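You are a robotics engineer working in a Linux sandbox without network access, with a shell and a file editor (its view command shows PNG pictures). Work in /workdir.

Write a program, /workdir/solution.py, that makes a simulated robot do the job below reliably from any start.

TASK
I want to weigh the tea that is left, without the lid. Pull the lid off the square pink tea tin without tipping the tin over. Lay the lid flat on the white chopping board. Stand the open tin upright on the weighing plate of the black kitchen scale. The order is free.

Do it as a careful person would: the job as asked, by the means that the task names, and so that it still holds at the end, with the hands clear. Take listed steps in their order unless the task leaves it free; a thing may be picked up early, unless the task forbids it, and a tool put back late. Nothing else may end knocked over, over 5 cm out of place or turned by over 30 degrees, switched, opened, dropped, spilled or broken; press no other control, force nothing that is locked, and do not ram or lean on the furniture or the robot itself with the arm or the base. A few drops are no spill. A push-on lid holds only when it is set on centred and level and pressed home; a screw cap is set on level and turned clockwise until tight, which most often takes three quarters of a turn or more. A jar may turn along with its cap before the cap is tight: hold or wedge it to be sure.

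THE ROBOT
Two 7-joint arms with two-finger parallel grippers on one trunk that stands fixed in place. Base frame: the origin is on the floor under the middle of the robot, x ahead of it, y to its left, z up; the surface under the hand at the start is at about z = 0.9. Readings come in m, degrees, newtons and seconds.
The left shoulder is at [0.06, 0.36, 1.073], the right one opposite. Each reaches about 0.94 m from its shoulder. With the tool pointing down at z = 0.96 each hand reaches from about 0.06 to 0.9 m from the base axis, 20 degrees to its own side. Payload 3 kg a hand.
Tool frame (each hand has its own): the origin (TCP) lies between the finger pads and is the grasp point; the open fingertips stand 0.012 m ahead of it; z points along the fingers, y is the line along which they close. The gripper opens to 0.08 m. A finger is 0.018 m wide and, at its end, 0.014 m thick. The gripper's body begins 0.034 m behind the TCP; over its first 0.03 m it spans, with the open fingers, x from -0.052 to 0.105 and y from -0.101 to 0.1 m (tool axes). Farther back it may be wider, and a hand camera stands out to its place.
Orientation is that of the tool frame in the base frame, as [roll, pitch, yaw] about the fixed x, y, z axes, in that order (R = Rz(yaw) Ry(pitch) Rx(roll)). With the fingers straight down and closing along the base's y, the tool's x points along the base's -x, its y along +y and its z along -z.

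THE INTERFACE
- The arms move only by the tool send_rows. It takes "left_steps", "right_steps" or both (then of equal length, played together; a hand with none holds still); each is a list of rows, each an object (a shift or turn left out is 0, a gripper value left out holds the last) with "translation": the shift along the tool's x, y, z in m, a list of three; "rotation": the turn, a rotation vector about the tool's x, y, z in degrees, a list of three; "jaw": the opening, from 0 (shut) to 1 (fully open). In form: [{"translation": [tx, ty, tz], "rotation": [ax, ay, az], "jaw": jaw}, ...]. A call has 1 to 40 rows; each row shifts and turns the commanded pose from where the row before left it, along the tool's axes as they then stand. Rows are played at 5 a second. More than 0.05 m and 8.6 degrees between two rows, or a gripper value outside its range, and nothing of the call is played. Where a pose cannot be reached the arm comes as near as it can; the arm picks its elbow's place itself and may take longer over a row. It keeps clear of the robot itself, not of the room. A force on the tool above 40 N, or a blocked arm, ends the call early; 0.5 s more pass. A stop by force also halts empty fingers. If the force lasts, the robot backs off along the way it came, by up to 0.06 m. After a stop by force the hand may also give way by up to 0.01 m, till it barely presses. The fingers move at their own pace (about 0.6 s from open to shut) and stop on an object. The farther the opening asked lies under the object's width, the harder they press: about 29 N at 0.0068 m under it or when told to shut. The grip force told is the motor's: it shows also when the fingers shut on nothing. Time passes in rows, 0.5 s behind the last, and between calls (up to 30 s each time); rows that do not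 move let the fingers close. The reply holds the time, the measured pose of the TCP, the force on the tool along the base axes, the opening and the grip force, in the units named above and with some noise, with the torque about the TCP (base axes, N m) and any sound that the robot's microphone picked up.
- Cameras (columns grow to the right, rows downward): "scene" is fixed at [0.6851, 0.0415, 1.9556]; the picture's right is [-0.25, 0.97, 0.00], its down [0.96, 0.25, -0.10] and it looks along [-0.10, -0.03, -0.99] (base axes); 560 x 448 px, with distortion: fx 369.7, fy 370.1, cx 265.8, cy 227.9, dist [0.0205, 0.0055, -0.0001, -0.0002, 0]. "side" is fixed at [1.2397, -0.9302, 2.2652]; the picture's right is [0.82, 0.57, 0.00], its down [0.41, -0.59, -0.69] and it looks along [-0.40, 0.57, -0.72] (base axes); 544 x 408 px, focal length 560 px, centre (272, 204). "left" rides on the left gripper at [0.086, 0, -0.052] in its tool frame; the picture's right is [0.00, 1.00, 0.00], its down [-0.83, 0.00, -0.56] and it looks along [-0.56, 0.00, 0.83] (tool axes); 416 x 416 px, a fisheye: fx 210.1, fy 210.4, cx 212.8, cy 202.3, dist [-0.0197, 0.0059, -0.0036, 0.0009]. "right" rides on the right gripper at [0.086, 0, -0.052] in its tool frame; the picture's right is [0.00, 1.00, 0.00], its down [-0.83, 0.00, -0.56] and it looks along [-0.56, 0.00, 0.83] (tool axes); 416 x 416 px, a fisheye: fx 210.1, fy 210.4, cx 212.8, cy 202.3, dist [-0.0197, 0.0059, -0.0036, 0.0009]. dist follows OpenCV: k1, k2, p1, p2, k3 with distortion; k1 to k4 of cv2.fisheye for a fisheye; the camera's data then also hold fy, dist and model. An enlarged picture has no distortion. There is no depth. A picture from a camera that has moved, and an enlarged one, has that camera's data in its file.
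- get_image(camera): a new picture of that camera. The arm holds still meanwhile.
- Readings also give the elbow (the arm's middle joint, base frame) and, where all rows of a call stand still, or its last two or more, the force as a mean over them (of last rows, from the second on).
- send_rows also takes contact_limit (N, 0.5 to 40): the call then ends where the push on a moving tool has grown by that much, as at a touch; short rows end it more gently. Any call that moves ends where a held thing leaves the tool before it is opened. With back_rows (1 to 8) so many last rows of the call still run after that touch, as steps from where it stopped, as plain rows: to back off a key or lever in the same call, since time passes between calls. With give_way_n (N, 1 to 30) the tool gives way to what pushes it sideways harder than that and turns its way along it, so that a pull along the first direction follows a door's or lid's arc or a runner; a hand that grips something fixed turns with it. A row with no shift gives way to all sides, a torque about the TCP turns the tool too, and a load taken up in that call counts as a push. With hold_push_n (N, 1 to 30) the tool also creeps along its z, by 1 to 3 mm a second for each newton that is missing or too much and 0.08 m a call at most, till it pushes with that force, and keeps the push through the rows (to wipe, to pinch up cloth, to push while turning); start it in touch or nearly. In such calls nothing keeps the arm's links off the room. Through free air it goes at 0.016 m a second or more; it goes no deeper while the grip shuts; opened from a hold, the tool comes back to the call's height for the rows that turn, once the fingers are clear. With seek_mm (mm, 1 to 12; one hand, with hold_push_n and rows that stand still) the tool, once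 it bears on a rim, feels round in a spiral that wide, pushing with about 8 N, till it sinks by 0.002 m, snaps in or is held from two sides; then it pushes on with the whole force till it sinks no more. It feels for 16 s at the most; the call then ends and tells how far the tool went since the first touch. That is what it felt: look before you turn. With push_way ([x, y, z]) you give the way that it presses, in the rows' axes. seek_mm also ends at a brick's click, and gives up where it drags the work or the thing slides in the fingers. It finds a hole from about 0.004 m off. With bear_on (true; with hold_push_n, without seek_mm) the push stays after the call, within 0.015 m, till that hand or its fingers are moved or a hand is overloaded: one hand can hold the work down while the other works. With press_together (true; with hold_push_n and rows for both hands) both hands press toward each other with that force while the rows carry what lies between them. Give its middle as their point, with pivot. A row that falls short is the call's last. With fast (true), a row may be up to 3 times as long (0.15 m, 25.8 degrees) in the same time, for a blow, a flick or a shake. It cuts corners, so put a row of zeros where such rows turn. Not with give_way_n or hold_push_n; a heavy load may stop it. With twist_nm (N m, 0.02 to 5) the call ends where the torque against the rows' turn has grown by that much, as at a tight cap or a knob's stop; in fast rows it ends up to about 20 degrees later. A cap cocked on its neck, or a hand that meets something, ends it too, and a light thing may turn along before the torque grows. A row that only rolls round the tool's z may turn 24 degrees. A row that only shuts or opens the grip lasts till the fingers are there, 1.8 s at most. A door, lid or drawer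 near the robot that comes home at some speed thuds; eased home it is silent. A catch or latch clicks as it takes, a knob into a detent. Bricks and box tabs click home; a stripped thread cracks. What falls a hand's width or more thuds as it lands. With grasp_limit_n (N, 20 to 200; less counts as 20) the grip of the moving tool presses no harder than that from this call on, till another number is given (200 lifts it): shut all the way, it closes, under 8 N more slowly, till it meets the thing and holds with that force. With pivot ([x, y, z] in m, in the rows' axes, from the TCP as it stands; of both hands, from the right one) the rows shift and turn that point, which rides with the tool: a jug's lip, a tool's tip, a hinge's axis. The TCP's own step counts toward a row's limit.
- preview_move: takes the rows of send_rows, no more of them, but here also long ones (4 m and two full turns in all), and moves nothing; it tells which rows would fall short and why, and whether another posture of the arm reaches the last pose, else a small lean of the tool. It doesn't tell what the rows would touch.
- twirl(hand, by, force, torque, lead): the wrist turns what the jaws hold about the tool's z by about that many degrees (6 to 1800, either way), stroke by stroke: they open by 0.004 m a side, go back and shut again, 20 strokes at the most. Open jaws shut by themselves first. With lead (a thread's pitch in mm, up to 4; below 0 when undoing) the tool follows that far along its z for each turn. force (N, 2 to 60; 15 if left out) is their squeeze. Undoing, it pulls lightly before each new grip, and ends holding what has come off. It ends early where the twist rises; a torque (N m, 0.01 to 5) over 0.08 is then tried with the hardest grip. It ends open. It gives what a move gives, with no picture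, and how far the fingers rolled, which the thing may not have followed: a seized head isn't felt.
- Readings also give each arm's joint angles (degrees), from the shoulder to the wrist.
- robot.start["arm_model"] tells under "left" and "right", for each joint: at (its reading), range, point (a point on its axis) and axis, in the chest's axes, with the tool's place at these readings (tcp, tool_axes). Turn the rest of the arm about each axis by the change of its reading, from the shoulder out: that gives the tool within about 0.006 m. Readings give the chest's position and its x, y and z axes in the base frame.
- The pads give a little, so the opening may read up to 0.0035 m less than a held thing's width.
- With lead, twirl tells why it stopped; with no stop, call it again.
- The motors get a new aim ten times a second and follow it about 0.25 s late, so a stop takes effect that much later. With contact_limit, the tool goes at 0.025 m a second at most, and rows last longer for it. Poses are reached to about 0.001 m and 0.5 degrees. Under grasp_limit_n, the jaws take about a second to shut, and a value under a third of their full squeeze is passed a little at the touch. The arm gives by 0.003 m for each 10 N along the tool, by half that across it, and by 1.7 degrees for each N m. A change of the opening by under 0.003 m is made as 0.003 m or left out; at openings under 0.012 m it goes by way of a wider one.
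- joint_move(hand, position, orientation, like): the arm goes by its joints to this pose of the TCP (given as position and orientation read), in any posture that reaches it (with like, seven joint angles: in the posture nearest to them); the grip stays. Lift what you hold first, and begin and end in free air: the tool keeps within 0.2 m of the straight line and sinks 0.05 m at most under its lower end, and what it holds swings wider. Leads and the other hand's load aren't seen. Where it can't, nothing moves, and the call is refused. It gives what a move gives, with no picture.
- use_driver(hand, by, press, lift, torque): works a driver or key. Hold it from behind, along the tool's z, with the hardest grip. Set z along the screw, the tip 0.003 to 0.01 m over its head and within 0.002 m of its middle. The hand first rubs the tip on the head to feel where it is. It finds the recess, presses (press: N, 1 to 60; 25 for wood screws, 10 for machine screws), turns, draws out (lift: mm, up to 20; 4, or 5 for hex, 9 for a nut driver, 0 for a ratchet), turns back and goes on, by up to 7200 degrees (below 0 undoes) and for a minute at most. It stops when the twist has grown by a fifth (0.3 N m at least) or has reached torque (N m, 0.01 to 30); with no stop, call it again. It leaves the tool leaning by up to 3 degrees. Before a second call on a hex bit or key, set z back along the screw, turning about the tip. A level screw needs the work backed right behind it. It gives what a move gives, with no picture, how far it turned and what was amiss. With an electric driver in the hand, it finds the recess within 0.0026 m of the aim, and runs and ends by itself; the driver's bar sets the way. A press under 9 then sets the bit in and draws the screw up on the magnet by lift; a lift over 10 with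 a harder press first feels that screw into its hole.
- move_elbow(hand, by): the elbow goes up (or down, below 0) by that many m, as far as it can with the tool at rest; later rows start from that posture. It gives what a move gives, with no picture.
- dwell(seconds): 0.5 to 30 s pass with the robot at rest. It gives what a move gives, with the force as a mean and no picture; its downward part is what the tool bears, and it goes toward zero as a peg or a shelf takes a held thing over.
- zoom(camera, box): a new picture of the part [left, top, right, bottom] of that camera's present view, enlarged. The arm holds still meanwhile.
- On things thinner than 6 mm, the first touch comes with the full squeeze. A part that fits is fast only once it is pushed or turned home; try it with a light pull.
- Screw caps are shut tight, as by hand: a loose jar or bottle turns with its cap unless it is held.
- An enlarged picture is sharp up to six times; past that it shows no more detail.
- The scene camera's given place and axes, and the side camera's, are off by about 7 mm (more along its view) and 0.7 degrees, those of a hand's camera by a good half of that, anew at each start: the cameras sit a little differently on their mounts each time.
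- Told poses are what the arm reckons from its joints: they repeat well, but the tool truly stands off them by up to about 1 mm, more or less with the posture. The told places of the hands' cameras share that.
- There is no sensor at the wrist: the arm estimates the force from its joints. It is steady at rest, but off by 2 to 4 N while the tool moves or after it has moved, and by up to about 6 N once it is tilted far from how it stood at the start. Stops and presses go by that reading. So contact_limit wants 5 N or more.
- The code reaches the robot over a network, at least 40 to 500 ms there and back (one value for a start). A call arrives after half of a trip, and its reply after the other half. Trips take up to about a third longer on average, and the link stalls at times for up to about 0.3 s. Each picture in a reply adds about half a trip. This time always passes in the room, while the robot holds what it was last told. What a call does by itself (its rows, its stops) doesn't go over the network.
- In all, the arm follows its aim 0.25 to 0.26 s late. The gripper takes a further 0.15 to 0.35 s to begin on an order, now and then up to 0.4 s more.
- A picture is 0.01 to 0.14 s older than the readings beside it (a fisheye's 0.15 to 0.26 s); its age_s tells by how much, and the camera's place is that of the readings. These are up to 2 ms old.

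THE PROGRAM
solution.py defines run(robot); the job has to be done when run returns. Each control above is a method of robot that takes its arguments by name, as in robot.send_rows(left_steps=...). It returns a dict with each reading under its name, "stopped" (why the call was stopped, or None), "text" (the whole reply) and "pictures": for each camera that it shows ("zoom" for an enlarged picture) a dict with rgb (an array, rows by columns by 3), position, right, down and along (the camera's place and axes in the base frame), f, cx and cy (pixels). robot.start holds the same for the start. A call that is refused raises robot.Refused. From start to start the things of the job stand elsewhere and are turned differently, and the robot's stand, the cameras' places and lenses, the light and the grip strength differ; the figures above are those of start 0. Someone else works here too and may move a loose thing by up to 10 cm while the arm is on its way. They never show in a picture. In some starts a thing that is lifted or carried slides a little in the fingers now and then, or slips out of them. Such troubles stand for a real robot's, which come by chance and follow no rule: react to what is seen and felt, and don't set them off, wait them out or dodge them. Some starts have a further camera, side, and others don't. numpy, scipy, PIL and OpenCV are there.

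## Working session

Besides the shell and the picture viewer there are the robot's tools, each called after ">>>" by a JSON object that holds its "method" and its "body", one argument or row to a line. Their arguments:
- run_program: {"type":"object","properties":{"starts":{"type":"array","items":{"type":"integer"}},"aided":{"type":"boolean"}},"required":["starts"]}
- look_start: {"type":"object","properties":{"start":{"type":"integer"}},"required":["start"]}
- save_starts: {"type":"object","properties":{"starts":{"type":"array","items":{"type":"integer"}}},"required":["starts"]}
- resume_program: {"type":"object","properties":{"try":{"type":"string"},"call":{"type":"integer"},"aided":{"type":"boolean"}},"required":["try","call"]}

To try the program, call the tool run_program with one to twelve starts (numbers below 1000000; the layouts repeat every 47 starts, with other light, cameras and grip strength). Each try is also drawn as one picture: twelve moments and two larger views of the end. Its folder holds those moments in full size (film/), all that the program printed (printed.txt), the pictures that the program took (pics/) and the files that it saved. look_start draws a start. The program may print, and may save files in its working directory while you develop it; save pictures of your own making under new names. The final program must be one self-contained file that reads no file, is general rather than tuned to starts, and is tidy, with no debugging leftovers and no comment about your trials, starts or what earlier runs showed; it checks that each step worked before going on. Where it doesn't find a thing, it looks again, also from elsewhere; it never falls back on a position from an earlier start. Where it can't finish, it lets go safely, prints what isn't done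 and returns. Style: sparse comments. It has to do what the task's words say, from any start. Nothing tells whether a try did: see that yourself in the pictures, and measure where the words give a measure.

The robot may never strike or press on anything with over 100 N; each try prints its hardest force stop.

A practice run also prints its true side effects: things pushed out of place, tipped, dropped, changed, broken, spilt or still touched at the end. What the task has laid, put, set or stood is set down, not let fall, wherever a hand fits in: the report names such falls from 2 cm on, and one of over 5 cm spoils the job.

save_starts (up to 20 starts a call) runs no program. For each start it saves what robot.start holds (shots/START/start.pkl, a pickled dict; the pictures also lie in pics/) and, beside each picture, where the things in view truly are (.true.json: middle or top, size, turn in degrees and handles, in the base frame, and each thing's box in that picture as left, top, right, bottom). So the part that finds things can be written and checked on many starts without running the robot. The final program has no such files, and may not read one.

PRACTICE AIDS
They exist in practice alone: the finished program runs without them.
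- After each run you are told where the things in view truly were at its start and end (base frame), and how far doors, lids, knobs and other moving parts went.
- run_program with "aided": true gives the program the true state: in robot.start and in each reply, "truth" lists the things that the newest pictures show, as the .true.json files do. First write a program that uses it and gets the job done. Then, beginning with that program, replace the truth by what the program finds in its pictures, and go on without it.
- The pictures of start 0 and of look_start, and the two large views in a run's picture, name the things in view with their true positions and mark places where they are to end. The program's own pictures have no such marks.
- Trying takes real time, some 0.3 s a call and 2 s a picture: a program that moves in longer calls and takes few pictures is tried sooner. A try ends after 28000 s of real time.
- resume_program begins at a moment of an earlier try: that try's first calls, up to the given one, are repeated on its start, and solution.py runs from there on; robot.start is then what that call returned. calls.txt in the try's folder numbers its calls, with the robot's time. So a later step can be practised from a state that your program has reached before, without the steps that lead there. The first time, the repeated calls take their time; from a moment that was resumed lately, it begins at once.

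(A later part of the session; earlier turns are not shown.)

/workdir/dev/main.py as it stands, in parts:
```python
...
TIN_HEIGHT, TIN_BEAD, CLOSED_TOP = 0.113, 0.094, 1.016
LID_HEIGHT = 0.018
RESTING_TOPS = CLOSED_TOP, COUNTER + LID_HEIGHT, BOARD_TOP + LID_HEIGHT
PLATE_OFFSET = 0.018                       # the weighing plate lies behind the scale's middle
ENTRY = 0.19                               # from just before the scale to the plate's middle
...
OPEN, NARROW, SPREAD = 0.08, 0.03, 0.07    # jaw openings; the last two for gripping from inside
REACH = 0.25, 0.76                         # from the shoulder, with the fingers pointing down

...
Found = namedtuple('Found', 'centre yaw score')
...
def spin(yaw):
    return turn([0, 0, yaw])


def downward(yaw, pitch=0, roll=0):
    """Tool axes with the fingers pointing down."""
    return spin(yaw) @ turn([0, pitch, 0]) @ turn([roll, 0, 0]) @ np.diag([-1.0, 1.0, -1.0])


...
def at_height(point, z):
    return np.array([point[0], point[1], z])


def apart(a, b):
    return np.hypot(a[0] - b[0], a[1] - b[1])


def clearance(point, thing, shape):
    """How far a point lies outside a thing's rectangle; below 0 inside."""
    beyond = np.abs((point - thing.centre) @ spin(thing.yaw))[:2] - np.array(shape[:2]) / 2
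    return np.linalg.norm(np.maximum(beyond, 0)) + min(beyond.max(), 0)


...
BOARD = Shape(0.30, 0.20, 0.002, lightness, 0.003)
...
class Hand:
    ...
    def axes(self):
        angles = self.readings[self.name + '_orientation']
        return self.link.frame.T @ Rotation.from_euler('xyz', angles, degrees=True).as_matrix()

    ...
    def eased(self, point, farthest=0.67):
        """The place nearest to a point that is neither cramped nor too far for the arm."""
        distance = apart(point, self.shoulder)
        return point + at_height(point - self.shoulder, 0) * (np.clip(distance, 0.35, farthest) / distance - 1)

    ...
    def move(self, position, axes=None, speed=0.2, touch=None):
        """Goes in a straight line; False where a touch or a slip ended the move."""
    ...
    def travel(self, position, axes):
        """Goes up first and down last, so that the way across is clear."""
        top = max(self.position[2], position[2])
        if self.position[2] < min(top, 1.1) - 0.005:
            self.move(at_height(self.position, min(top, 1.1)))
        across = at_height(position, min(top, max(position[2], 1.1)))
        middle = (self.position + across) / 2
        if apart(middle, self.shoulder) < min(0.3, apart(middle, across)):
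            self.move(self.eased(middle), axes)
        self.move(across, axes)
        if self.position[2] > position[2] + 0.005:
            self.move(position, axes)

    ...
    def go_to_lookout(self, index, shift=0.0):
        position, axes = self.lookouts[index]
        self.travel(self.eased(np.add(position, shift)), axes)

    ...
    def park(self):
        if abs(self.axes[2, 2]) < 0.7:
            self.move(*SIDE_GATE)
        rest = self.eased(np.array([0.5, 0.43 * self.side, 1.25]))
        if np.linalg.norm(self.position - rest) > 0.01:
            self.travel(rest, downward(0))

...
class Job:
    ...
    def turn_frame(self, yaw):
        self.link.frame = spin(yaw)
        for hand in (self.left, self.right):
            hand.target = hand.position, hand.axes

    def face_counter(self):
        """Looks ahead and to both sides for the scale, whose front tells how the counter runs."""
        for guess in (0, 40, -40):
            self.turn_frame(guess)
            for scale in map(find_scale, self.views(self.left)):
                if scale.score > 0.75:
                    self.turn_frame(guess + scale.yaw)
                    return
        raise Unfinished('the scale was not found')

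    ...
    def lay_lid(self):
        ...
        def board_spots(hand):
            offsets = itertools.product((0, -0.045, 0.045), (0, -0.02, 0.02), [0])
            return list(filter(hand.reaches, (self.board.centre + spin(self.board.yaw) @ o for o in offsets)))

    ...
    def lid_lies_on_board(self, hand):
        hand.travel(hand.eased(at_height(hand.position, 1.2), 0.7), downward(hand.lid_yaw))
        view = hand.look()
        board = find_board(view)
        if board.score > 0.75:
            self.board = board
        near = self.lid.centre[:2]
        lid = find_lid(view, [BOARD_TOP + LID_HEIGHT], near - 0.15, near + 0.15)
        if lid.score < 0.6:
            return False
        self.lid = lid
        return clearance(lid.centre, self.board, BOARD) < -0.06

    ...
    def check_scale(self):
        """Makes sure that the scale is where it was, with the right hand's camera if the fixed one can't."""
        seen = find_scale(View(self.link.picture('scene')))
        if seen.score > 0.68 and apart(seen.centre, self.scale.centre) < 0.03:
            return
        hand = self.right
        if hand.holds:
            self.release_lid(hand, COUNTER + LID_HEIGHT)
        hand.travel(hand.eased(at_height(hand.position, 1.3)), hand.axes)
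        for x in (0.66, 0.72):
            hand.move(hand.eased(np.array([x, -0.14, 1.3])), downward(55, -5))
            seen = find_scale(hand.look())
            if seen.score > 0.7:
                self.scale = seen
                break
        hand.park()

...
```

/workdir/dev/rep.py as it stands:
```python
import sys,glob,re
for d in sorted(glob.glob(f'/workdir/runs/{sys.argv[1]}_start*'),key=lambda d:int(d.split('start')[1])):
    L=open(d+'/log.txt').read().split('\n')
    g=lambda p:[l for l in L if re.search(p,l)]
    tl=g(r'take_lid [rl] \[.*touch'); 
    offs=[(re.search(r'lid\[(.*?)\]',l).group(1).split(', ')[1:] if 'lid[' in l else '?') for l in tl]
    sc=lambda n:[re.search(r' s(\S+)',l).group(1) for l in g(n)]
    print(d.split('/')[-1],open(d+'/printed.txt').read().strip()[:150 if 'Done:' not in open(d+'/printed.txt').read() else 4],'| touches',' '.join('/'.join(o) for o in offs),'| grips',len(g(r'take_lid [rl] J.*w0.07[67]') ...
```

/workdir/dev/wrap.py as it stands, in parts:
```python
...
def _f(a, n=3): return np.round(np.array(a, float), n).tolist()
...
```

```bash
cd /workdir; python3 dev/rep.py 025; grep -h -E 'SHORT|LIMIT|FRAME|find_mount' runs/025_start32/log.txt | cut -c1-140; echo; grep -h -E 'SHORT|LIMIT|FRAME|find_mount' runs/025_start30/log.txt | cut -c1-140 | head -20; echo; awk '/lay_lid/{p=1} p' runs/025_start30/log.txt | grep -v -E 'views|make_room' | cut -c1-150 | head -50
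```

```text
025_start30 Not done: laying the lid on the board; the lid was not found within reach. | touches -1.0/17.8 -1.0/21.0 0.7/18.5 | grips 2 lidslips 0 regrips 0 
   board 0.97 0.97 0.97 scale 0.50 0.56 0.41 0.51 0.89 0.94 0.95 0.64 0.66 0.65 0.80 mount 925 968 minfit 0.73 short 40 limit 0 stops []
025_start32 Done | touches -1.2/21.9 -0.3/18.8 | grips 2 lidslips 0 regrips 0 
   board 0.96 0.97 0.97 0.97 0.96 scale 0.83 0.69 0.84 0.66 0.84 0.54 0.67 0.53 0.88 0.54 0.67 0.53 0.90 mount 783 1492 minfit 0.79 short 0 limit 0 stops []
FRAME 0
FRAME 8
    find_mount #3 [-3.23, -1.19, -2.99, -0.52, 0.23, -0.01] 783
    find_mount #8 [3.0, -2.49, -2.59, 0.06, 0.4, -0.13] 1492

FRAME 0
FRAME 40
FRAME 50
    find_mount #7 [-1.32, -1.14, -4.24, 0.08, -0.17, 0.19] 925
    find_mount #11 [3.03, 1.63, -0.36, -0.05, -0.05, 0.17] 968
SHORT right [0.41, -0.45, 1.3] 18mm 0deg
SHORT left [0.472, -0.544, 1.1] 194mm 0deg
SHORT left [0.472, -0.544, 1.06] 205mm 0deg
SHORT left [0.474, -0.532, 1.1] 183mm 0deg
SHORT left [0.474, -0.532, 1.06] 194mm 0deg
SHORT left [0.474, -0.533, 1.1] 184mm 0deg
SHORT left [0.474, -0.533, 1.06] 195mm 0deg
SHORT left [0.488, -0.478, 1.1] 111mm 5deg
SHORT left [0.488, -0.478, 1.06] 122mm 5deg
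SHORT left [0.474, -0.524, 1.1] 158mm 8deg
SHORT left [0.474, -0.524, 1.06] 167mm 8deg
SHORT left [0.473, -0.533, 1.1] 167mm 7deg
SHORT left [0.473, -0.533, 1.06] 174mm 7deg
SHORT left [0.476, -0.54, 1.1] 174mm 5deg
SHORT left [0.476, -0.54, 1.06] 181mm 5deg

217.7 lay_lid r J[0.4196, -0.4135, 1.2489] w0.0801  
221.5 seek_lid/view_lid/spot_lid l [0.536, -0.0853, 1.1754] w0.0801  
226.1 seek_lid/view_lid/spot_lid l [0.4983, -0.3544, 1.1324] w0.0801  
SHORT left [0.472, -0.544, 1.1] 194mm 0deg
226.8 seek_lid/view_lid/spot_lid l [0.4986, -0.354, 1.1322] w0.0801  
SHORT left [0.472, -0.544, 1.06] 205mm 0deg
    find_lid #49 [0.4857, -0.462, 0.918] yaw78.0 s0.95 err[2.1, -0.9, 0.0]
    measure_lid #49 [0.4854, -0.4581, 0.918] yaw80.9 s0.73 err[-1.1, 1.4, -0.0]
227.8 seek_lid/view_lid/spot_lid l [0.4986, -0.3539, 1.1323] w0.0801  
SHORT left [0.474, -0.532, 1.1] 183mm 0deg
228.6 seek_lid/view_lid/spot_lid l [0.4986, -0.3539, 1.1323] w0.0801  
SHORT left [0.474, -0.532, 1.06] 194mm 0deg
    find_lid #50 [0.4856, -0.4619, 0.918] yaw78.0 s0.95 err[2.0, -0.8, -0.0]
    measure_lid #50 [0.4852, -0.4591, 0.9168] yaw81.0 s0.73 err[-0.4, 0.6, -1.2]
229.6 seek_lid/view_lid/spot_lid l [0.4986, -0.3539, 1.1323] w0.0801  
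SHORT left [0.474, -0.533, 1.1] 184mm 0deg
230.4 seek_lid/view_lid/spot_lid l [0.4986, -0.3539, 1.1323] w0.0801  
SHORT left [0.474, -0.533, 1.06] 195mm 0deg
    find_lid #51 [0.4855, -0.4628, 0.9168] yaw78.0 s0.95 err[2.6, -1.6, -1.2]
    measure_lid #51 [0.4853, -0.4592, 0.9171] yaw80.9 s0.74 err[-0.3, 0.6, -0.9]
    find_lid #52 [0.3283, 0.2903, 0.924] yaw78.0 s0.27 err[-675.4, 362.0, 6.0]
    find_lid #53 [0.7763, 0.1783, 0.924] yaw78.0 s0.25 err[-301.6, 633.2, 6.0]
    find_lid #54 [0.4963, -0.4037, 0.924] yaw84.0 s0.77 err[-35.7, 44.6, 6.0]
245.1 seek_lid/view_lid/spot_lid l [0.5068, -0.3697, 1.1125] w0.0801  
SHORT left [0.488, -0.478, 1.1] 111mm 5deg
245.9 seek_lid/view_lid/spot_lid l [0.5065, -0.3698, 1.1127] w0.0801  
SHORT left [0.488, -0.478, 1.06] 122mm 5deg
    find_lid #55 [0.4865, -0.4495, 0.924] yaw78.0 s0.95 err[-6.9, 7.8, 6.0]
    measure_lid #55 [0.4867, -0.4505, 0.9194] yaw80.4 s0.50 err[-6.0, 7.3, 1.4]
246.9 seek_lid/view_lid/spot_lid l [0.5065, -0.3698, 1.1127] w0.0801  
SHORT left [0.474, -0.524, 1.1] 158mm 8deg
247.7 seek_lid/view_lid/spot_lid l [0.5065, -0.3698, 1.1127] w0.0801  
SHORT left [0.474, -0.524, 1.06] 167mm 8deg
    find_lid #56 [0.485, -0.4623, 0.9194] yaw78.0 s0.94 err[1.9, -1.6, 1.4]
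    measure_lid #56 [0.4852, -0.4587, 0.9182] yaw80.8 s0.76 err[-0.8, 0.8, 0.2]
248.7 seek_lid/view_lid/spot_lid l [0.5065, -0.3698, 1.1127] w0.0801  
SHORT left [0.473, -0.533, 1.1] 167mm 7deg
249.4 seek_lid/view_lid/spot_lid l [0.5065, -0.3698, 1.1127] w0.0801  
SHORT left [0.473, -0.533, 1.06] 174mm 7deg
    find_lid #57 [0.4854, -0.4624, 0.9182] yaw84.0 s0.95 err[2.3, -1.4, 0.2]
    measure_lid #57 [0.4853, -0.4586, 0.9183] yaw81.1 s0.76 err[-0.7, 1.0, 0.3]
    find_lid #58 [0.4843, -0.4657, 0.924] yaw84.0 s0.82 err[4.1, -4.4, 6.0]
250.7 seek_lid/view_lid/spot_lid l [0.5065, -0.3698, 1.1127] w0.0801  
SHORT left [0.476, -0.54, 1.1] 174mm 5deg
251.5 seek_lid/view_lid/spot_lid l [0.5065, -0.3698, 1.1127] w0.0801  
SHORT left [0.476, -0.54, 1.06] 181mm 5deg
    find_lid #59 [0.4865, -0.4495, 0.924] yaw84.0 s0.95 err[-6.9, 7.8, 6.0]
    measure_lid #59 [0.4867, -0.4505, 0.919] yaw80.4 s0.51 err[-6.1, 7.3, 1.0]
252.4 seek_lid/view_lid/spot_lid l [0.5065, -0.3698, 1.1127] w0.0801  
SHORT left [0.474, -0.524, 1.1] 158mm 8deg
```

```bash
cd /workdir/dev; python3 - <<'E'
s=open('main.py').read()
def rep(a,b,n=1):
    global s
    assert s.count(a)==n,(s.count(a),a)
    s=s.replace(a,b)
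rep("rest = self.eased(np.array([0.5, 0.43 * self.side, 1.25]))","rest = self.shoulder + [0.39, 0.15 * self.side, 1.25]")
rep('''                    self.turn_frame(guess + scale.yaw)
''','''                    self.turn_frame(guess + scale.yaw)
                    self.scale = Found(scale.centre @ spin(scale.yaw), 0, scale.score)
''')
rep("hand.travel(hand.eased(at_height(hand.position, 1.3)), hand.axes)","hand.travel(hand.eased(at_height(hand.position, 1.25)), hand.axes)")
rep("hand.move(hand.eased(np.array([x, -0.14, 1.3])), downward(55, -5))","hand.move(hand.eased(np.array([x, -0.14, 1.28])), downward(55, -5))")
open('main.py','w').write(s)
E
cat main.py wrap.py > ../solution.py; cd ..; grep -E 'steady_tin|pull_lid|lift_lid' runs/025_start30/log.txt | cut -c1-130 | tail -14
```

```text
87.8 open_tin/pull_lid/take_lid r [0.501, -0.3523, 1.0995] w0.0801  
89.2 open_tin/pull_lid/take_lid r [0.5009, -0.3522, 1.0431] w0.0801 lid[-11.0, 0.6, 36.1]t0  
90.4 open_tin/pull_lid/take_lid r [0.5008, -0.3512, 1.0377] w0.0801 lid[-10.0, 0.4, 30.7]t0  
93.0 open_tin/pull_lid/take_lid r [0.5011, -0.3508, 1.0255] w0.0801 lid[-9.5, 0.7, 18.5]t0 touch 
94.2 open_tin/pull_lid/take_lid r J[0.5012, -0.3508, 1.0255] w0.077 lid[-10.3, 0.2, 18.5]t0  
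96.8 steady_tin/survey/views l [0.6635, 0.2043, 1.2997] w0.0801  
100.8 open_tin/pull_lid/steady_tin l [0.5317, -0.1406, 1.0991] w0.0801  
103.8 pull_lid/steady_tin/face_tin l [0.5164, -0.25, 0.9712] w0.0801  
107.6 pull_lid/steady_tin/grip_tin l [0.5035, -0.3293, 0.9703] w0.0801 tea tin[-13.3, -0.7, 11.4]t0  
109.3 pull_lid/steady_tin/grip_tin l J[0.5033, -0.3292, 0.9702] w0.0735 tea tin[-13.2, -0.9, 11.5]t0  
112.2 open_tin/pull_lid/lift_lid_aside r [0.5011, -0.3513, 1.0524] w0.077 lid[-10.8, 0.1, 18.4]t0  ['heard: pop']
113.8 open_tin/pull_lid/lift_lid_aside r [0.4829, -0.4701, 1.0521] w0.077 lid[-9.8, 0.1, 20.1]t3  
115.6 open_tin/pull_lid r [0.4829, -0.4694, 0.9435] w0.077 lid[-10.5, 0.1, 19.5]t3  
118.5 open_tin/pull_lid r [0.483, -0.4703, 0.9282] w0.077 lid[-10.7, -0.4, 19.2]t0 touch 
```

>>> {"method": "run_program", "body": {
  "starts": [30,77,124,79,126],
  "aided": true
}}

```text
start 30: the program ran to its end; ended at 374 s after 250 calls; force stops 0; side effects: none; picture: runs/026_start30/film.png
truly, at the start (base frame, m): tea tin middle [0.615, 0.087, 0.956], turned -35.0 degrees; lid middle [0.615, 0.087, 1.007], turned -35.0 degrees; chopping board top [0.326, 0.462, 0.912], turned 42.0 degrees; kitchen scale pan top [0.464, 0.749, 0.918], turned -41.0 degrees; kitchen scale tare button middle [0.437, 0.635, 0.919], slid to -0.0 (shut 0.0, open 0.002); chopping board middle [0.326, 0.462, 0.906], turned 42.0 degrees; kitchen scale middle [0.452, 0.736, 0.909], turned -41.0 degrees; teaspoon middle [0.624, 0.462, 0.907], turned 35.0 degrees; cream china bowl middle [0.708, 0.558, 0.919], turned -45.0 degrees; deep china bowl middle [0.693, 0.393, 0.926], turned -45.0 degrees; smoked glass bowl middle [0.776, 0.481, 0.926],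 turned -45.0 degrees; ladle middle [0.328, 0.845, 0.93], turned 43.0 degrees
truly, at the end (base frame, m): tea tin middle [0.465, 0.744, 0.974], turned 4.0 degrees; lid middle [0.328, 0.462, 0.921], turned -48.0 degrees; chopping board top [0.326, 0.462, 0.912], turned 42.0 degrees; kitchen scale pan top [0.464, 0.749, 0.918], turned -41.0 degrees; ladle middle [0.328, 0.845, 0.93], turned 43.0 degrees; food tub lid middle [0.35, 1.022, 0.97], turned -45.0 degrees; kitchen scale middle [0.452, 0.736, 0.909], turned -41.0 degrees; kitchen scale tare button middle [0.437, 0.635, 0.919], slid to -0.0 (shut 0.0, open 0.002); food tub middle [0.35, 1.022, 0.935], turned -45.0 degrees
truly, parts that move: kitchen scale tare button slides from 0 (shut) to 2 (open) mm: -0 at the start, -0 to -0 on the way, -0 at the end; top counter drawer slides from 0 (shut) to 475 (open) mm: 0 at the start, 0 to 0 on the way, 0 at the end; second counter drawer slides from 0 (shut) to 475 (open) mm: 0 at the start, 0 to 0 on the way, 0 at the end
Done: the open tin stands on the scale and the lid lies on the board.

start 77: the program ran to its end; ended at 284 s after 167 calls; force stops 0; side effects: none; picture: runs/026_start77/film.png
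truly, at the start (base frame, m): tea tin middle [0.615, 0.087, 0.956], turned -35.0 degrees; lid middle [0.615, 0.087, 1.007], turned -35.0 degrees; chopping board top [0.326, 0.462, 0.912], turned 42.0 degrees; kitchen scale pan top [0.464, 0.749, 0.918], turned -41.0 degrees; chopping board middle [0.326, 0.462, 0.906], turned 42.0 degrees; kitchen scale tare button middle [0.437, 0.635, 0.919], slid to -0.0 (shut 0.0, open 0.002); teaspoon middle [0.624, 0.462, 0.907], turned 35.0 degrees; spoon middle [0.846, 0.189, 0.909], turned 130.0 degrees; kitchen scale middle [0.452, 0.736, 0.909], turned -41.0 degrees; deep china bowl middle [0.693, 0.393, 0.926], turned -45.0 degrees
truly, at the end (base frame, m): tea tin middle [0.466, 0.75, 0.974], turned 6.0 degrees; lid middle [0.329, 0.462, 0.921], turned -49.0 degrees; chopping board top [0.326, 0.462, 0.912], turned 42.0 degrees; kitchen scale pan top [0.464, 0.749, 0.918], turned -41.0 degrees; ladle middle [0.328, 0.845, 0.93], turned 43.0 degrees; food tub lid middle [0.35, 1.022, 0.97], turned -45.0 degrees; kitchen scale middle [0.452, 0.736, 0.909], turned -41.0 degrees; kitchen scale tare button middle [0.437, 0.635, 0.919], slid to -0.0 (shut 0.0, open 0.002); food tub middle [0.35, 1.022, 0.935], turned -45.0 degrees
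truly, parts that move: kitchen scale tare button slides from 0 (shut) to 2 (open) mm: -0 at the start, -0 to -0 on the way, -0 at the end; top counter drawer slides from 0 (shut) to 475 (open) mm: 0 at the start, 0 to 0 on the way, 0 at the end; second counter drawer slides from 0 (shut) to 475 (open) mm: 0 at the start, 0 to 0 on the way, 0 at the end
Done: the open tin stands on the scale and the lid lies on the board.

start 124: the program ran to its end; ended at 269 s after 170 calls; force stops 0; side effects: none; picture: runs/026_start124/film.png
truly, at the start (base frame, m): tea tin middle [0.615, 0.086, 0.956], turned -35.0 degrees; lid middle [0.615, 0.086, 1.007], turned -35.0 degrees; chopping board top [0.326, 0.462, 0.912], turned 42.0 degrees; kitchen scale pan top [0.464, 0.749, 0.918], turned -41.0 degrees; chopping board middle [0.326, 0.462, 0.906], turned 42.0 degrees; kitchen scale tare button middle [0.438, 0.634, 0.919], slid to -0.0 (shut 0.0, open 0.002); kitchen scale middle [0.453, 0.735, 0.909], turned -41.0 degrees; teaspoon middle [0.624, 0.462, 0.907], turned 35.0 degrees
truly, at the end (base frame, m): tea tin middle [0.465, 0.745, 0.974], turned 4.0 degrees; lid middle [0.327, 0.463, 0.921], turned 42.0 degrees; chopping board top [0.326, 0.462, 0.912], turned 42.0 degrees; kitchen scale pan top [0.464, 0.749, 0.918], turned -41.0 degrees; ladle middle [0.329, 0.845, 0.93], turned 43.0 degrees; food tub lid middle [0.35, 1.022, 0.97], turned -45.0 degrees; kitchen scale middle [0.453, 0.735, 0.909], turned -41.0 degrees; kitchen scale tare button middle [0.438, 0.634, 0.919], slid to -0.0 (shut 0.0, open 0.002); window handle middle [-0.039, 1.062, 1.447], turned to 0.0 degrees (shut 0.0, open 90.0); food tub middle [0.35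, 1.022, 0.935], turned -45.0 degrees
truly, parts that move: kitchen scale tare button slides from 0 (shut) to 2 (open) mm: -0 at the start, -0 to -0 on the way, -0 at the end; window handle turns from 0 (shut) to 90 (open) degrees: 0 at the start, 0 to 0 on the way, 0 at the end; top counter drawer slides from 0 (shut) to 475 (open) mm: 0 at the start, 0 to 0 on the way, 0 at the end; second counter drawer slides from 0 (shut) to 475 (open) mm: 0 at the start, 0 to 0 on the way, 0 at the end
Done: the open tin stands on the scale and the lid lies on the board.

start 79: the program ran to its end; ended at 205 s after 129 calls; force stops 0; side effects: none; picture: runs/026_start79/film.png
truly, at the start (base frame, m): tea tin middle [0.727, 0.017, 0.956], turned 94.0 degrees; lid middle [0.727, 0.017, 1.007], turned 94.0 degrees; chopping board top [0.559, 0.186, 0.912], turned -2.0 degrees; kitchen scale pan top [0.858, 0.201, 0.918], turned -86.0 degrees; deep china bowl middle [0.768, -0.212, 0.926], turned -90.0 degrees; teaspoon middle [0.768, -0.115, 0.907], turned -10.0 degrees; glass sugar bowl middle [0.82, -0.339, 0.926], turned -90.0 degrees; smoked glass bowl middle [0.889, -0.209, 0.926], turned -90.0 degrees; cream china bowl middle [0.895, -0.107, 0.919], turned -90.0 degrees; saffron box lid middle [0.897, -0.299, 0.93], turned -92.0 degrees; saffron box middle [0.896, -0.298, 0.925], turned -92.0 degrees; grape middle [0.935, -0.284, 0.933], turned -90.0 degrees; spoon middle [0.732, -0.465, 0.909], turned 85.0 degrees; grape middle [0.946, -0.251, 0.929], turned -90.0 degrees; chopping board middle [0.559, 0.186, 0.906], turned -2.0 degrees; grape middle [0.959, -0.302, 0.958], turned -90.0 degrees
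truly, at the end (base frame, m): tea tin middle [0.847, 0.189, 0.974], turned 50.0 degrees; lid middle [0.558, 0.197, 0.921], turned -2.0 degrees; chopping board top [0.559, 0.186, 0.912], turned -2.0 degrees; kitchen scale pan top [0.858, 0.201, 0.918], turned -86.0 degrees; spoon middle [0.732, -0.465, 0.909], turned 85.0 degrees
truly, parts that move: kitchen scale tare button slides from 0 (shut) to 2 (open) mm: -0 at the start, -0 to -0 on the way, -0 at the end; top counter drawer slides from 0 (shut) to 475 (open) mm: 0 at the start, 0 to 0 on the way, 0 at the end; second counter drawer slides from 0 (shut) to 475 (open) mm: 0 at the start, 0 to 0 on the way, 0 at the end; baking cupboard door turns from 0 (shut) to 108 (open) degrees: 0 at the start, 0 to 0 on the way, 0 at the end
Done: the open tin stands on the scale and the lid lies on the board.

start 126: the program ran to its end; ended at 193 s after 120 calls; force stops 0; side effects: none; picture: runs/026_start126/film.png
truly, at the start (base frame, m): tea tin middle [0.727, 0.017, 0.956], turned 94.0 degrees; lid middle [0.727, 0.017, 1.007], turned 94.0 degrees; chopping board top [0.559, 0.186, 0.912], turned -2.0 degrees; kitchen scale pan top [0.858, 0.201, 0.918], turned -86.0 degrees; deep china bowl middle [0.768, -0.212, 0.926], turned -90.0 degrees; teaspoon middle [0.768, -0.115, 0.907], turned -10.0 degrees; glass sugar bowl middle [0.82, -0.339, 0.926], turned -90.0 degrees; chopping board middle [0.559, 0.186, 0.906], turned -2.0 degrees; spoon middle [0.732, -0.465, 0.909], turned 85.0 degrees; smoked glass bowl middle [0.889, -0.209, 0.926], turned -90.0 degrees; saffron box lid middle [0.897, -0.299, 0.93], turned -92.0 degrees; cream china bowl middle [0.895, -0.107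, 0.919], turned -90.0 degrees; grape middle [0.935, -0.284, 0.933], turned -90.0 degrees; fluted glass bowl middle [0.859, -0.444, 0.928], turned -90.0 degrees; grape middle [0.946, -0.251, 0.929], turned -90.0 degrees; grape middle [0.925, -0.315, 0.914], turned -90.0 degrees
truly, at the end (base frame, m): tea tin middle [0.853, 0.199, 0.974], turned 52.0 degrees; lid middle [0.559, 0.198, 0.921], turned -3.0 degrees; chopping board top [0.559, 0.186, 0.912], turned -2.0 degrees; kitchen scale pan top [0.858, 0.201, 0.918], turned -86.0 degrees; spoon middle [0.732, -0.465, 0.909], turned 85.0 degrees
truly, parts that move: kitchen scale tare button slides from 0 (shut) to 2 (open) mm: -0 at the start, -0 to -0 on the way, -0 at the end
Done: the open tin stands on the scale and the lid lies on the board.
```

```bash
cd /workdir; python3 dev/rep.py 026; grep -E 'SHORT|LIMIT' runs/026_*/log.txt | cut -c6-140 | head; grep -h FRAME runs/026_*/log.txt | tr '\n' ' '; for s in 79 126; do grep -E 'find_scale|survey' runs/026_start$s/log.txt | grep find_scale | head -4 | cut -c1-110; done; grep -E 'check_result|tin_stands' runs/026_start30/log.txt | cut -c1-110 | head -12
```

```text
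026_start30 Done | touches -0.5/18.0 -0.8/20.9 0.2/17.1 0.6/17.3 0.5/18.3 -0.5/17.7 | grips 6 lidslips 3 regrips 1 
   board 0.98 0.98 0.98 0.25 0.49 0.81 0.97 0.97 scale 0.49 0.55 0.41 0.53 0.92 0.95 0.95 0.60 0.65 0.65 0.83 0.84 mount 854 1001 minfit 0.18 short 2 limit 6 stops []
026_start77 Done | touches -1.9/21.6 -0.3/19.3 -0.3/19.1 0.4/18.4 | grips 3 lidslips 0 regrips 0 
   board 0.86 0.87 0.86 0.66 0.85 0.85 scale 0.60 0.55 0.44 0.50 0.85 0.91 0.89 0.79 0.79 0.84 mount 830 832 minfit 0.79 short 0 limit 4 stops []
026_start79 Done | touches -0.2/18.7 2.4/21.6 0.4/18.8 | grips 2 lidslips 0 regrips 0 
   board 0.98 0.98 0.98 0.98 0.98 scale 0.90 0.87 0.87 0.83 0.71 0.74 mount 665 1374 minfit 0.68 short 0 limit 0 stops []
026_start124 Done | touches -0.2/17.9 -1.0/20.6 0.0/18.9 | grips 3 lidslips 0 regrips 0 
   board 0.98 0.98 0.98 0.98 0.98 scale 0.54 0.56 0.40 0.53 0.91 0.94 0.94 0.59 0.53 0.54 0.85 0.85 mount 954 983 minfit 0.73 short 2 limit 6 stops []
026_start126 Done | touches 0.1/18.5 0.0/18.7 | grips 2 lidslips 0 regrips 0 
   board 0.97 0.97 0.97 0.96 0.97 scale 0.86 0.82 0.82 0.93 0.67 0.68 mount 754 1284 minfit 0.65 short 0 limit 0 stops []
026_start124/log.txt:213.6 seek_lid/view_lid/spot_lid l [0.5064, -0.2082, 1.1521] w0.0801 LIMIT q2 0  
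026_start124/log.txt:SHORT left [0.404, -0.502, 1.1] 315mm 60deg
026_start124/log.txt:214.4 seek_lid/view_lid/spot_lid l [0.5066, -0.2083, 1.1523] w0.0801 LIMIT q2 0  
026_start124/log.txt:SHORT left [0.404, -0.502, 1.06] 324mm 60deg
026_start124/log.txt:249.2 lay_lid l [0.5633, 0.0676, 0.9507] w0.0768 lid[-0.9, -0.3, 18.7]t1 LIMIT q4 2  
026_start124/log.txt:251.5 lay_lid/release_lid l [0.5638, 0.0679, 0.9399] w0.0768 lid[-1.2, -0.8, 18.9]t0 LIMIT q4 2 touch 
026_start124/log.txt:252.8 lay_lid/release_lid l J[0.5638, 0.0679, 0.9399] w0.0801 lid[-1.2, -0.8, 18.9]t0 LIMIT q4 2  
026_start124/log.txt:254.4 lay_lid/release_lid l [0.5637, 0.0678, 0.9602] w0.0801 lid[-1.2, -0.8, 39.2]t0 LIMIT q4 3  
026_start30/log.txt:251.0 seek_lid/view_lid/spot_lid l [0.5025, -0.2166, 1.1506] w0.0801 LIMIT q2 0  
026_start30/log.txt:SHORT left [0.398, -0.518, 1.1] 323mm 60deg
FRAME 0 FRAME 40 FRAME 48 FRAME 0 FRAME 6 FRAME 0 FRAME 40 FRAME 48 FRAME 0 FRAME 40 FRAME 50 FRAME 0 FRAME 4     find_scale #0 [0.833, 0.191, 0.918] yaw4.0 s0.90
    find_scale #4 [0.845, 0.134, 0.918] yaw0.0 s0.87 err[-6.4, -7.4, 0.0]
    find_scale #12 [0.842, 0.134, 0.918] yaw0.0 s0.87 err[-9.4, -7.6, 0.0]
    find_scale #25 [0.851, 0.134, 0.918] yaw0.0 s0.83 err[-0.4, -7.0, 0.0]
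    find_scale #0 [0.839, 0.194, 0.918] yaw6.0 s0.86
    find_scale #4 [0.851, 0.11, 0.918] yaw0.0 s0.82 err[-5.2, -1.7, -0.0]
    find_scale #11 [0.851, 0.11, 0.918] yaw0.0 s0.82 err[-5.2, -1.7, -0.0]
    find_scale #24 [0.857, 0.101, 0.918] yaw-2.0 s0.93 err[1.7, -10.0, -0.0]
234.7 stand_tin/tin_stands_on_plate l [0.5504, 0.4507, 1.1992] w0.0801  
239.5 stand_tin/tin_stands_on_plate l [0.6981, 0.3465, 1.2506] w0.0801  
241.3 stand_tin/tin_stands_on_plate l [0.6572, 0.2011, 1.2995] w0.0801  
242.9 tin_stands_on_plate/survey/views l [0.6573, 0.2013, 1.2995] w0.0801  
366.3 check_result/tin_stands_on_plate l [0.6987, 0.3455, 1.2519] w0.0801  
368.3 check_result/tin_stands_on_plate l [0.6582, 0.2001, 1.3007] w0.0801  
369.8 tin_stands_on_plate/survey/views l [0.6576, 0.201, 1.3007] w0.0801  
```

View /workdir/runs/026_start124/film.png

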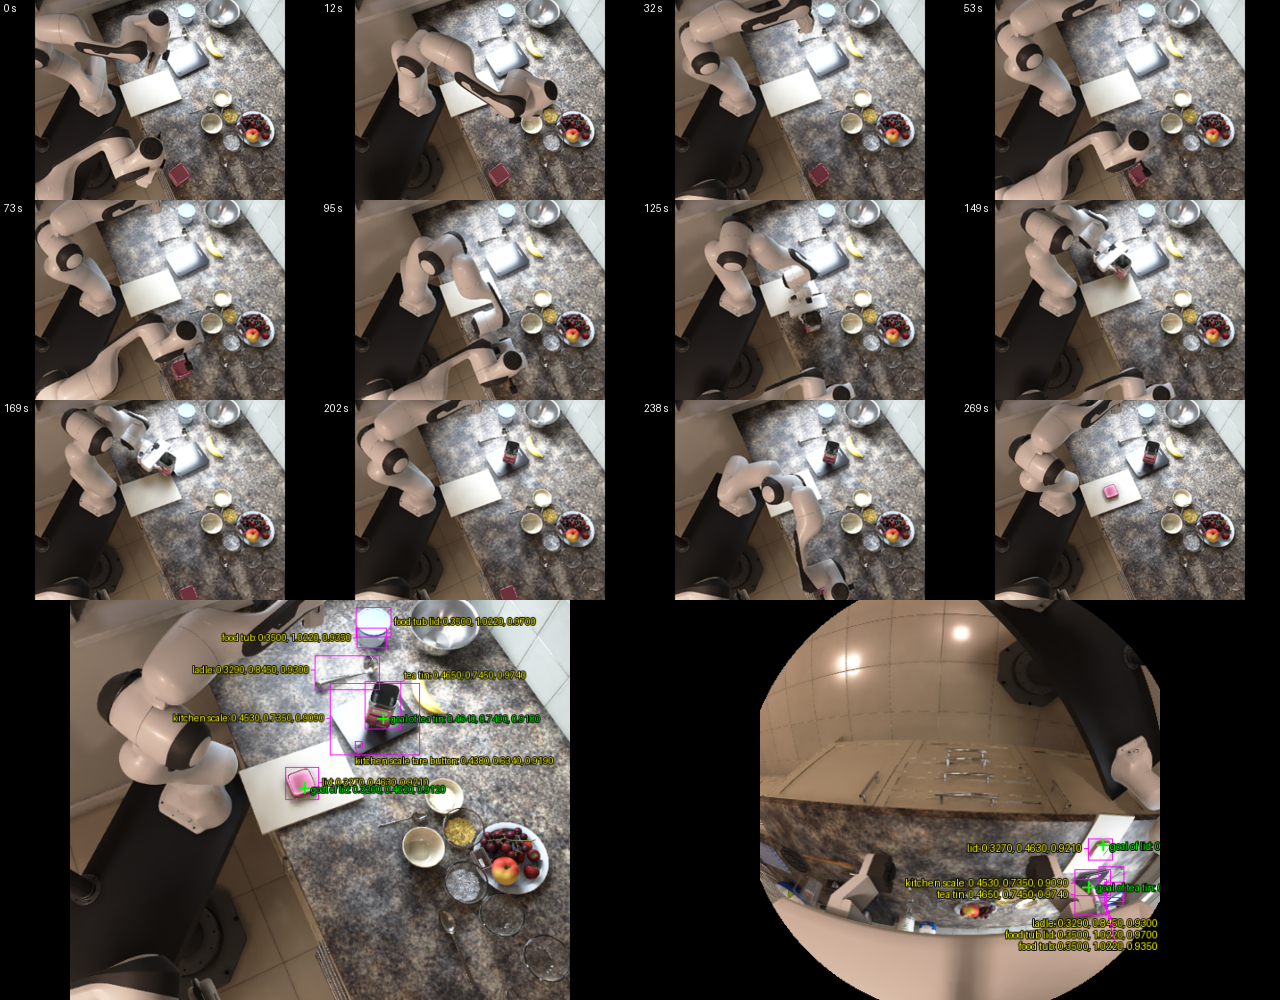

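```bash
cd /workdir; awk '/^20[0-9]|^21[0-9]|^22[0-9]/' runs/026_start124/log.txt | cut -c1-120 | head -14; awk '$2>196 && $2<215' runs/026_start124/calls.txt; cat > dev/x5.py <<'E'

def _run(robot):
    job = Job(robot); job.turn_frame(50); L = job.left
    def show(tag): print(tag, _f(L.position, 2), _f(L.readings['left_joint angles'], 0), _f(L.readings['left_elbow'], 2))
    show('start')
    for name, path in (('direct', [(0.55, -0.08, 1.17, -95), (0.41, -0.5, 1.1, -190)]),
                       ('yaw-100', [(0.6, -0.1, 1.2, -50), (0.5, -0.45, 1.1, -100)])):
        for x, y, z, yaw in path:
            L.move(np.array([x, y, z]), downward(yaw)); show(name)
        L.park(); show('park')
    L.move(np.array([0.75, -0.1, 1.25]), downward(-60)); show('wide')
    L.move(np.array([0.41, -0.5, 1.1]), downward(-190)); show('wide')
    L.park(); show('park')
    L.go_to_lookout(0); show('look0')
    r = robot.r.move_elbow(hand='left', by=0.3); L.readings.update(r); show('elbow up')
E
cat dev/main.py dev/wrap.py dev/x5.py > solution.py
```

```text
202.2 stand_tin/tin_stands_on_plate l [0.6971, 0.3466, 1.2505] w0.0801  
204.0 stand_tin/tin_stands_on_plate l [0.6571, 0.2006, 1.2999] w0.0801  
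205.6 tin_stands_on_plate/survey/views l [0.6572, 0.201, 1.2999] w0.0801  
206.9  l J[0.6572, 0.201, 1.2999] w0.0801  
208.7  l [0.6976, 0.3462, 1.249] w0.0801  
209.5 lay_lid r J[0.1625, -0.4358, 1.2503] w0.0801  
213.6 seek_lid/view_lid/spot_lid l [0.5064, -0.2082, 1.1521] w0.0801 LIMIT q2 0  
214.4 seek_lid/view_lid/spot_lid l [0.5066, -0.2083, 1.1523] w0.0801 LIMIT q2 0  
218.6 seek_lid/guesses/views l [0.6581, 0.1996, 1.3021] w0.0801  
220.9 seek_lid/guesses/views l [0.6995, 0.2493, 1.1708] w0.0801  
223.7 seek_lid/guesses/views l [0.6294, 0.3339, 1.2006] w0.0801  
128 197.4 s send_rows
129 202.2 s send_rows
130 204.0 s send_rows
131 204.2 s get_image
132 205.6 s send_rows
133 205.7 s get_image
134 206.9 s send_rows
135 208.7 s send_rows
136 209.5 s send_rows
137 213.6 s send_rows
138 214.4 s send_rows
139 214.5 s get_image
```

>>> {"method": "resume_program", "body": {
  "try": "026_start124",
  "call": 136,
  "aided": true
}}

```text
start 124: the program ran to its end; ended at 236 s after 11 calls; force stops 0; side effects: none; picture: runs/027_start124/film.png
truly, at the start (base frame, m): tea tin middle [0.615, 0.086, 0.956], turned -35.0 degrees; lid middle [0.615, 0.086, 1.007], turned -35.0 degrees; chopping board top [0.326, 0.462, 0.912], turned 42.0 degrees; kitchen scale pan top [0.464, 0.749, 0.918], turned -41.0 degrees; chopping board middle [0.326, 0.462, 0.906], turned 42.0 degrees; kitchen scale tare button middle [0.438, 0.634, 0.919], slid to -0.0 (shut 0.0, open 0.002); kitchen scale middle [0.453, 0.735, 0.909], turned -41.0 degrees; teaspoon middle [0.624, 0.462, 0.907], turned 35.0 degrees
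truly, at the end (base frame, m): tea tin middle [0.465, 0.745, 0.974], turned 4.0 degrees; lid middle [0.693, 0.021, 0.909], turned -50.0 degrees; chopping board top [0.326, 0.462, 0.912], turned 42.0 degrees; kitchen scale pan top [0.464, 0.749, 0.918], turned -41.0 degrees; chopping board middle [0.326, 0.462, 0.906], turned 42.0 degrees; kitchen scale tare button middle [0.438, 0.634, 0.919], slid to -0.0 (shut 0.0, open 0.002); kitchen scale middle [0.453, 0.735, 0.909], turned -41.0 degrees; teaspoon middle [0.624, 0.462, 0.907], turned 35.0 degrees
truly, parts that move: kitchen scale tare button slides from 0 (shut) to 2 (open) mm: -0 at the start, -0 to -0 on the way, -0 at the end; window handle turns from 0 (shut) to 90 (open) degrees: 0 at the start, 0 to 0 on the way, 0 at the end; top counter drawer slides from 0 (shut) to 475 (open) mm: 0 at the start, 0 to 0 on the way, 0 at the end; second counter drawer slides from 0 (shut) to 475 (open) mm: 0 at the start, 0 to 0 on the way, 0 at the end
start [0.71, 0.32, 1.25] [-64.0, -25.0, -4.0, 118.0, -2.0, 87.0, -19.0] [0.03, 0.31, 1.39]
direct [0.55, -0.08, 1.17] [-26.0, -40.0, 19.0, 139.0, 12.0, 80.0, -58.0] [-0.06, 0.28, 1.37]
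direct [0.41, -0.5, 1.1] [3.0, 31.0, 40.0, 78.0, -20.0, 78.0, -98.0] [0.27, 0.3, 1.31]
park [0.61, 0.06, 1.2] [85.0, -98.0, -34.0, 129.0, -54.0, 137.0, -209.0] [0.08, 0.68, 1.09]
yaw-100 [0.61, 0.06, 1.2] [85.0, -98.0, -34.0, 129.0, -53.0, 137.0, -209.0] [0.08, 0.68, 1.09]
yaw-100 [0.61, 0.05, 1.2] [87.0, -99.0, -34.0, 129.0, -54.0, 138.0, -209.0] [0.09, 0.69, 1.09]
park [0.61, 0.06, 1.2] [87.0, -98.0, -34.0, 128.0, -53.0, 138.0, -209.0] [0.09, 0.68, 1.09]
wide [0.61, 0.06, 1.2] [88.0, -99.0, -33.0, 128.0, -53.0, 139.0, -209.0] [0.09, 0.68, 1.09]
wide [0.41, -0.5, 1.1] [164.0, -63.0, -89.0, 74.0, -64.0, 98.0, -80.0] [0.35, 0.36, 1.22]
park [0.61, 0.06, 1.2] [86.0, -99.0, -33.0, 128.0, -54.0, 138.0, -209.0] [0.08, 0.68, 1.09]
look0 [0.61, 0.06, 1.2] [86.0, -99.0, -33.0, 128.0, -53.0, 138.0, -209.0] [0.08, 0.68, 1.09]
elbow up [0.61, 0.06, 1.2] [86.0, -99.0, -33.0, 128.0, -53.0, 138.0, -209.0] [0.08, 0.68, 1.09]
```

```bash
cd /workdir/dev; python3 - <<'E'
s=open('main.py').read()
def rep(a,b,n=1):
    global s
    assert s.count(a)==n,(s.count(a),a)
    s=s.replace(a,b)
rep('''        if apart(middle, self.shoulder) < min(0.3, apart(middle, across)):
            self.move(self.eased(middle), axes)
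''','''        cramped = apart(middle, self.shoulder) < min(REACH[0], apart(middle, across))
        half_turn = self.axes[:, 0] @ axes[:, 0] < -0.8  # the short way round may end at the wrist's stop
        if cramped or half_turn:
            self.move(self.eased(middle), downward(self.lid_yaw))
''')
rep("REACH = 0.25, 0.76 ","REACH = 0.29, 0.76 ")
rep("itertools.product((0, -0.045, 0.045), (0, -0.02, 0.02), [0])","itertools.product((0, -0.03, 0.03, -0.06, 0.06), (0, -0.02, 0.02), [0])")
rep("return clearance(lid.centre, self.board, BOARD) < -0.06","return clearance(lid.centre, self.board, BOARD_MIDDLE) < 0")
rep("LID_HEIGHT = 0.018\n","LID_HEIGHT = 0.018\nBOARD_MIDDLE = 0.16, 0.08                  # where the lid's centre may lie\n")
open('main.py','w').write(s)
E
cat main.py wrap.py > ../solution.py; cd ..; python3 -c "import solution"
```

```text
(no output)
```

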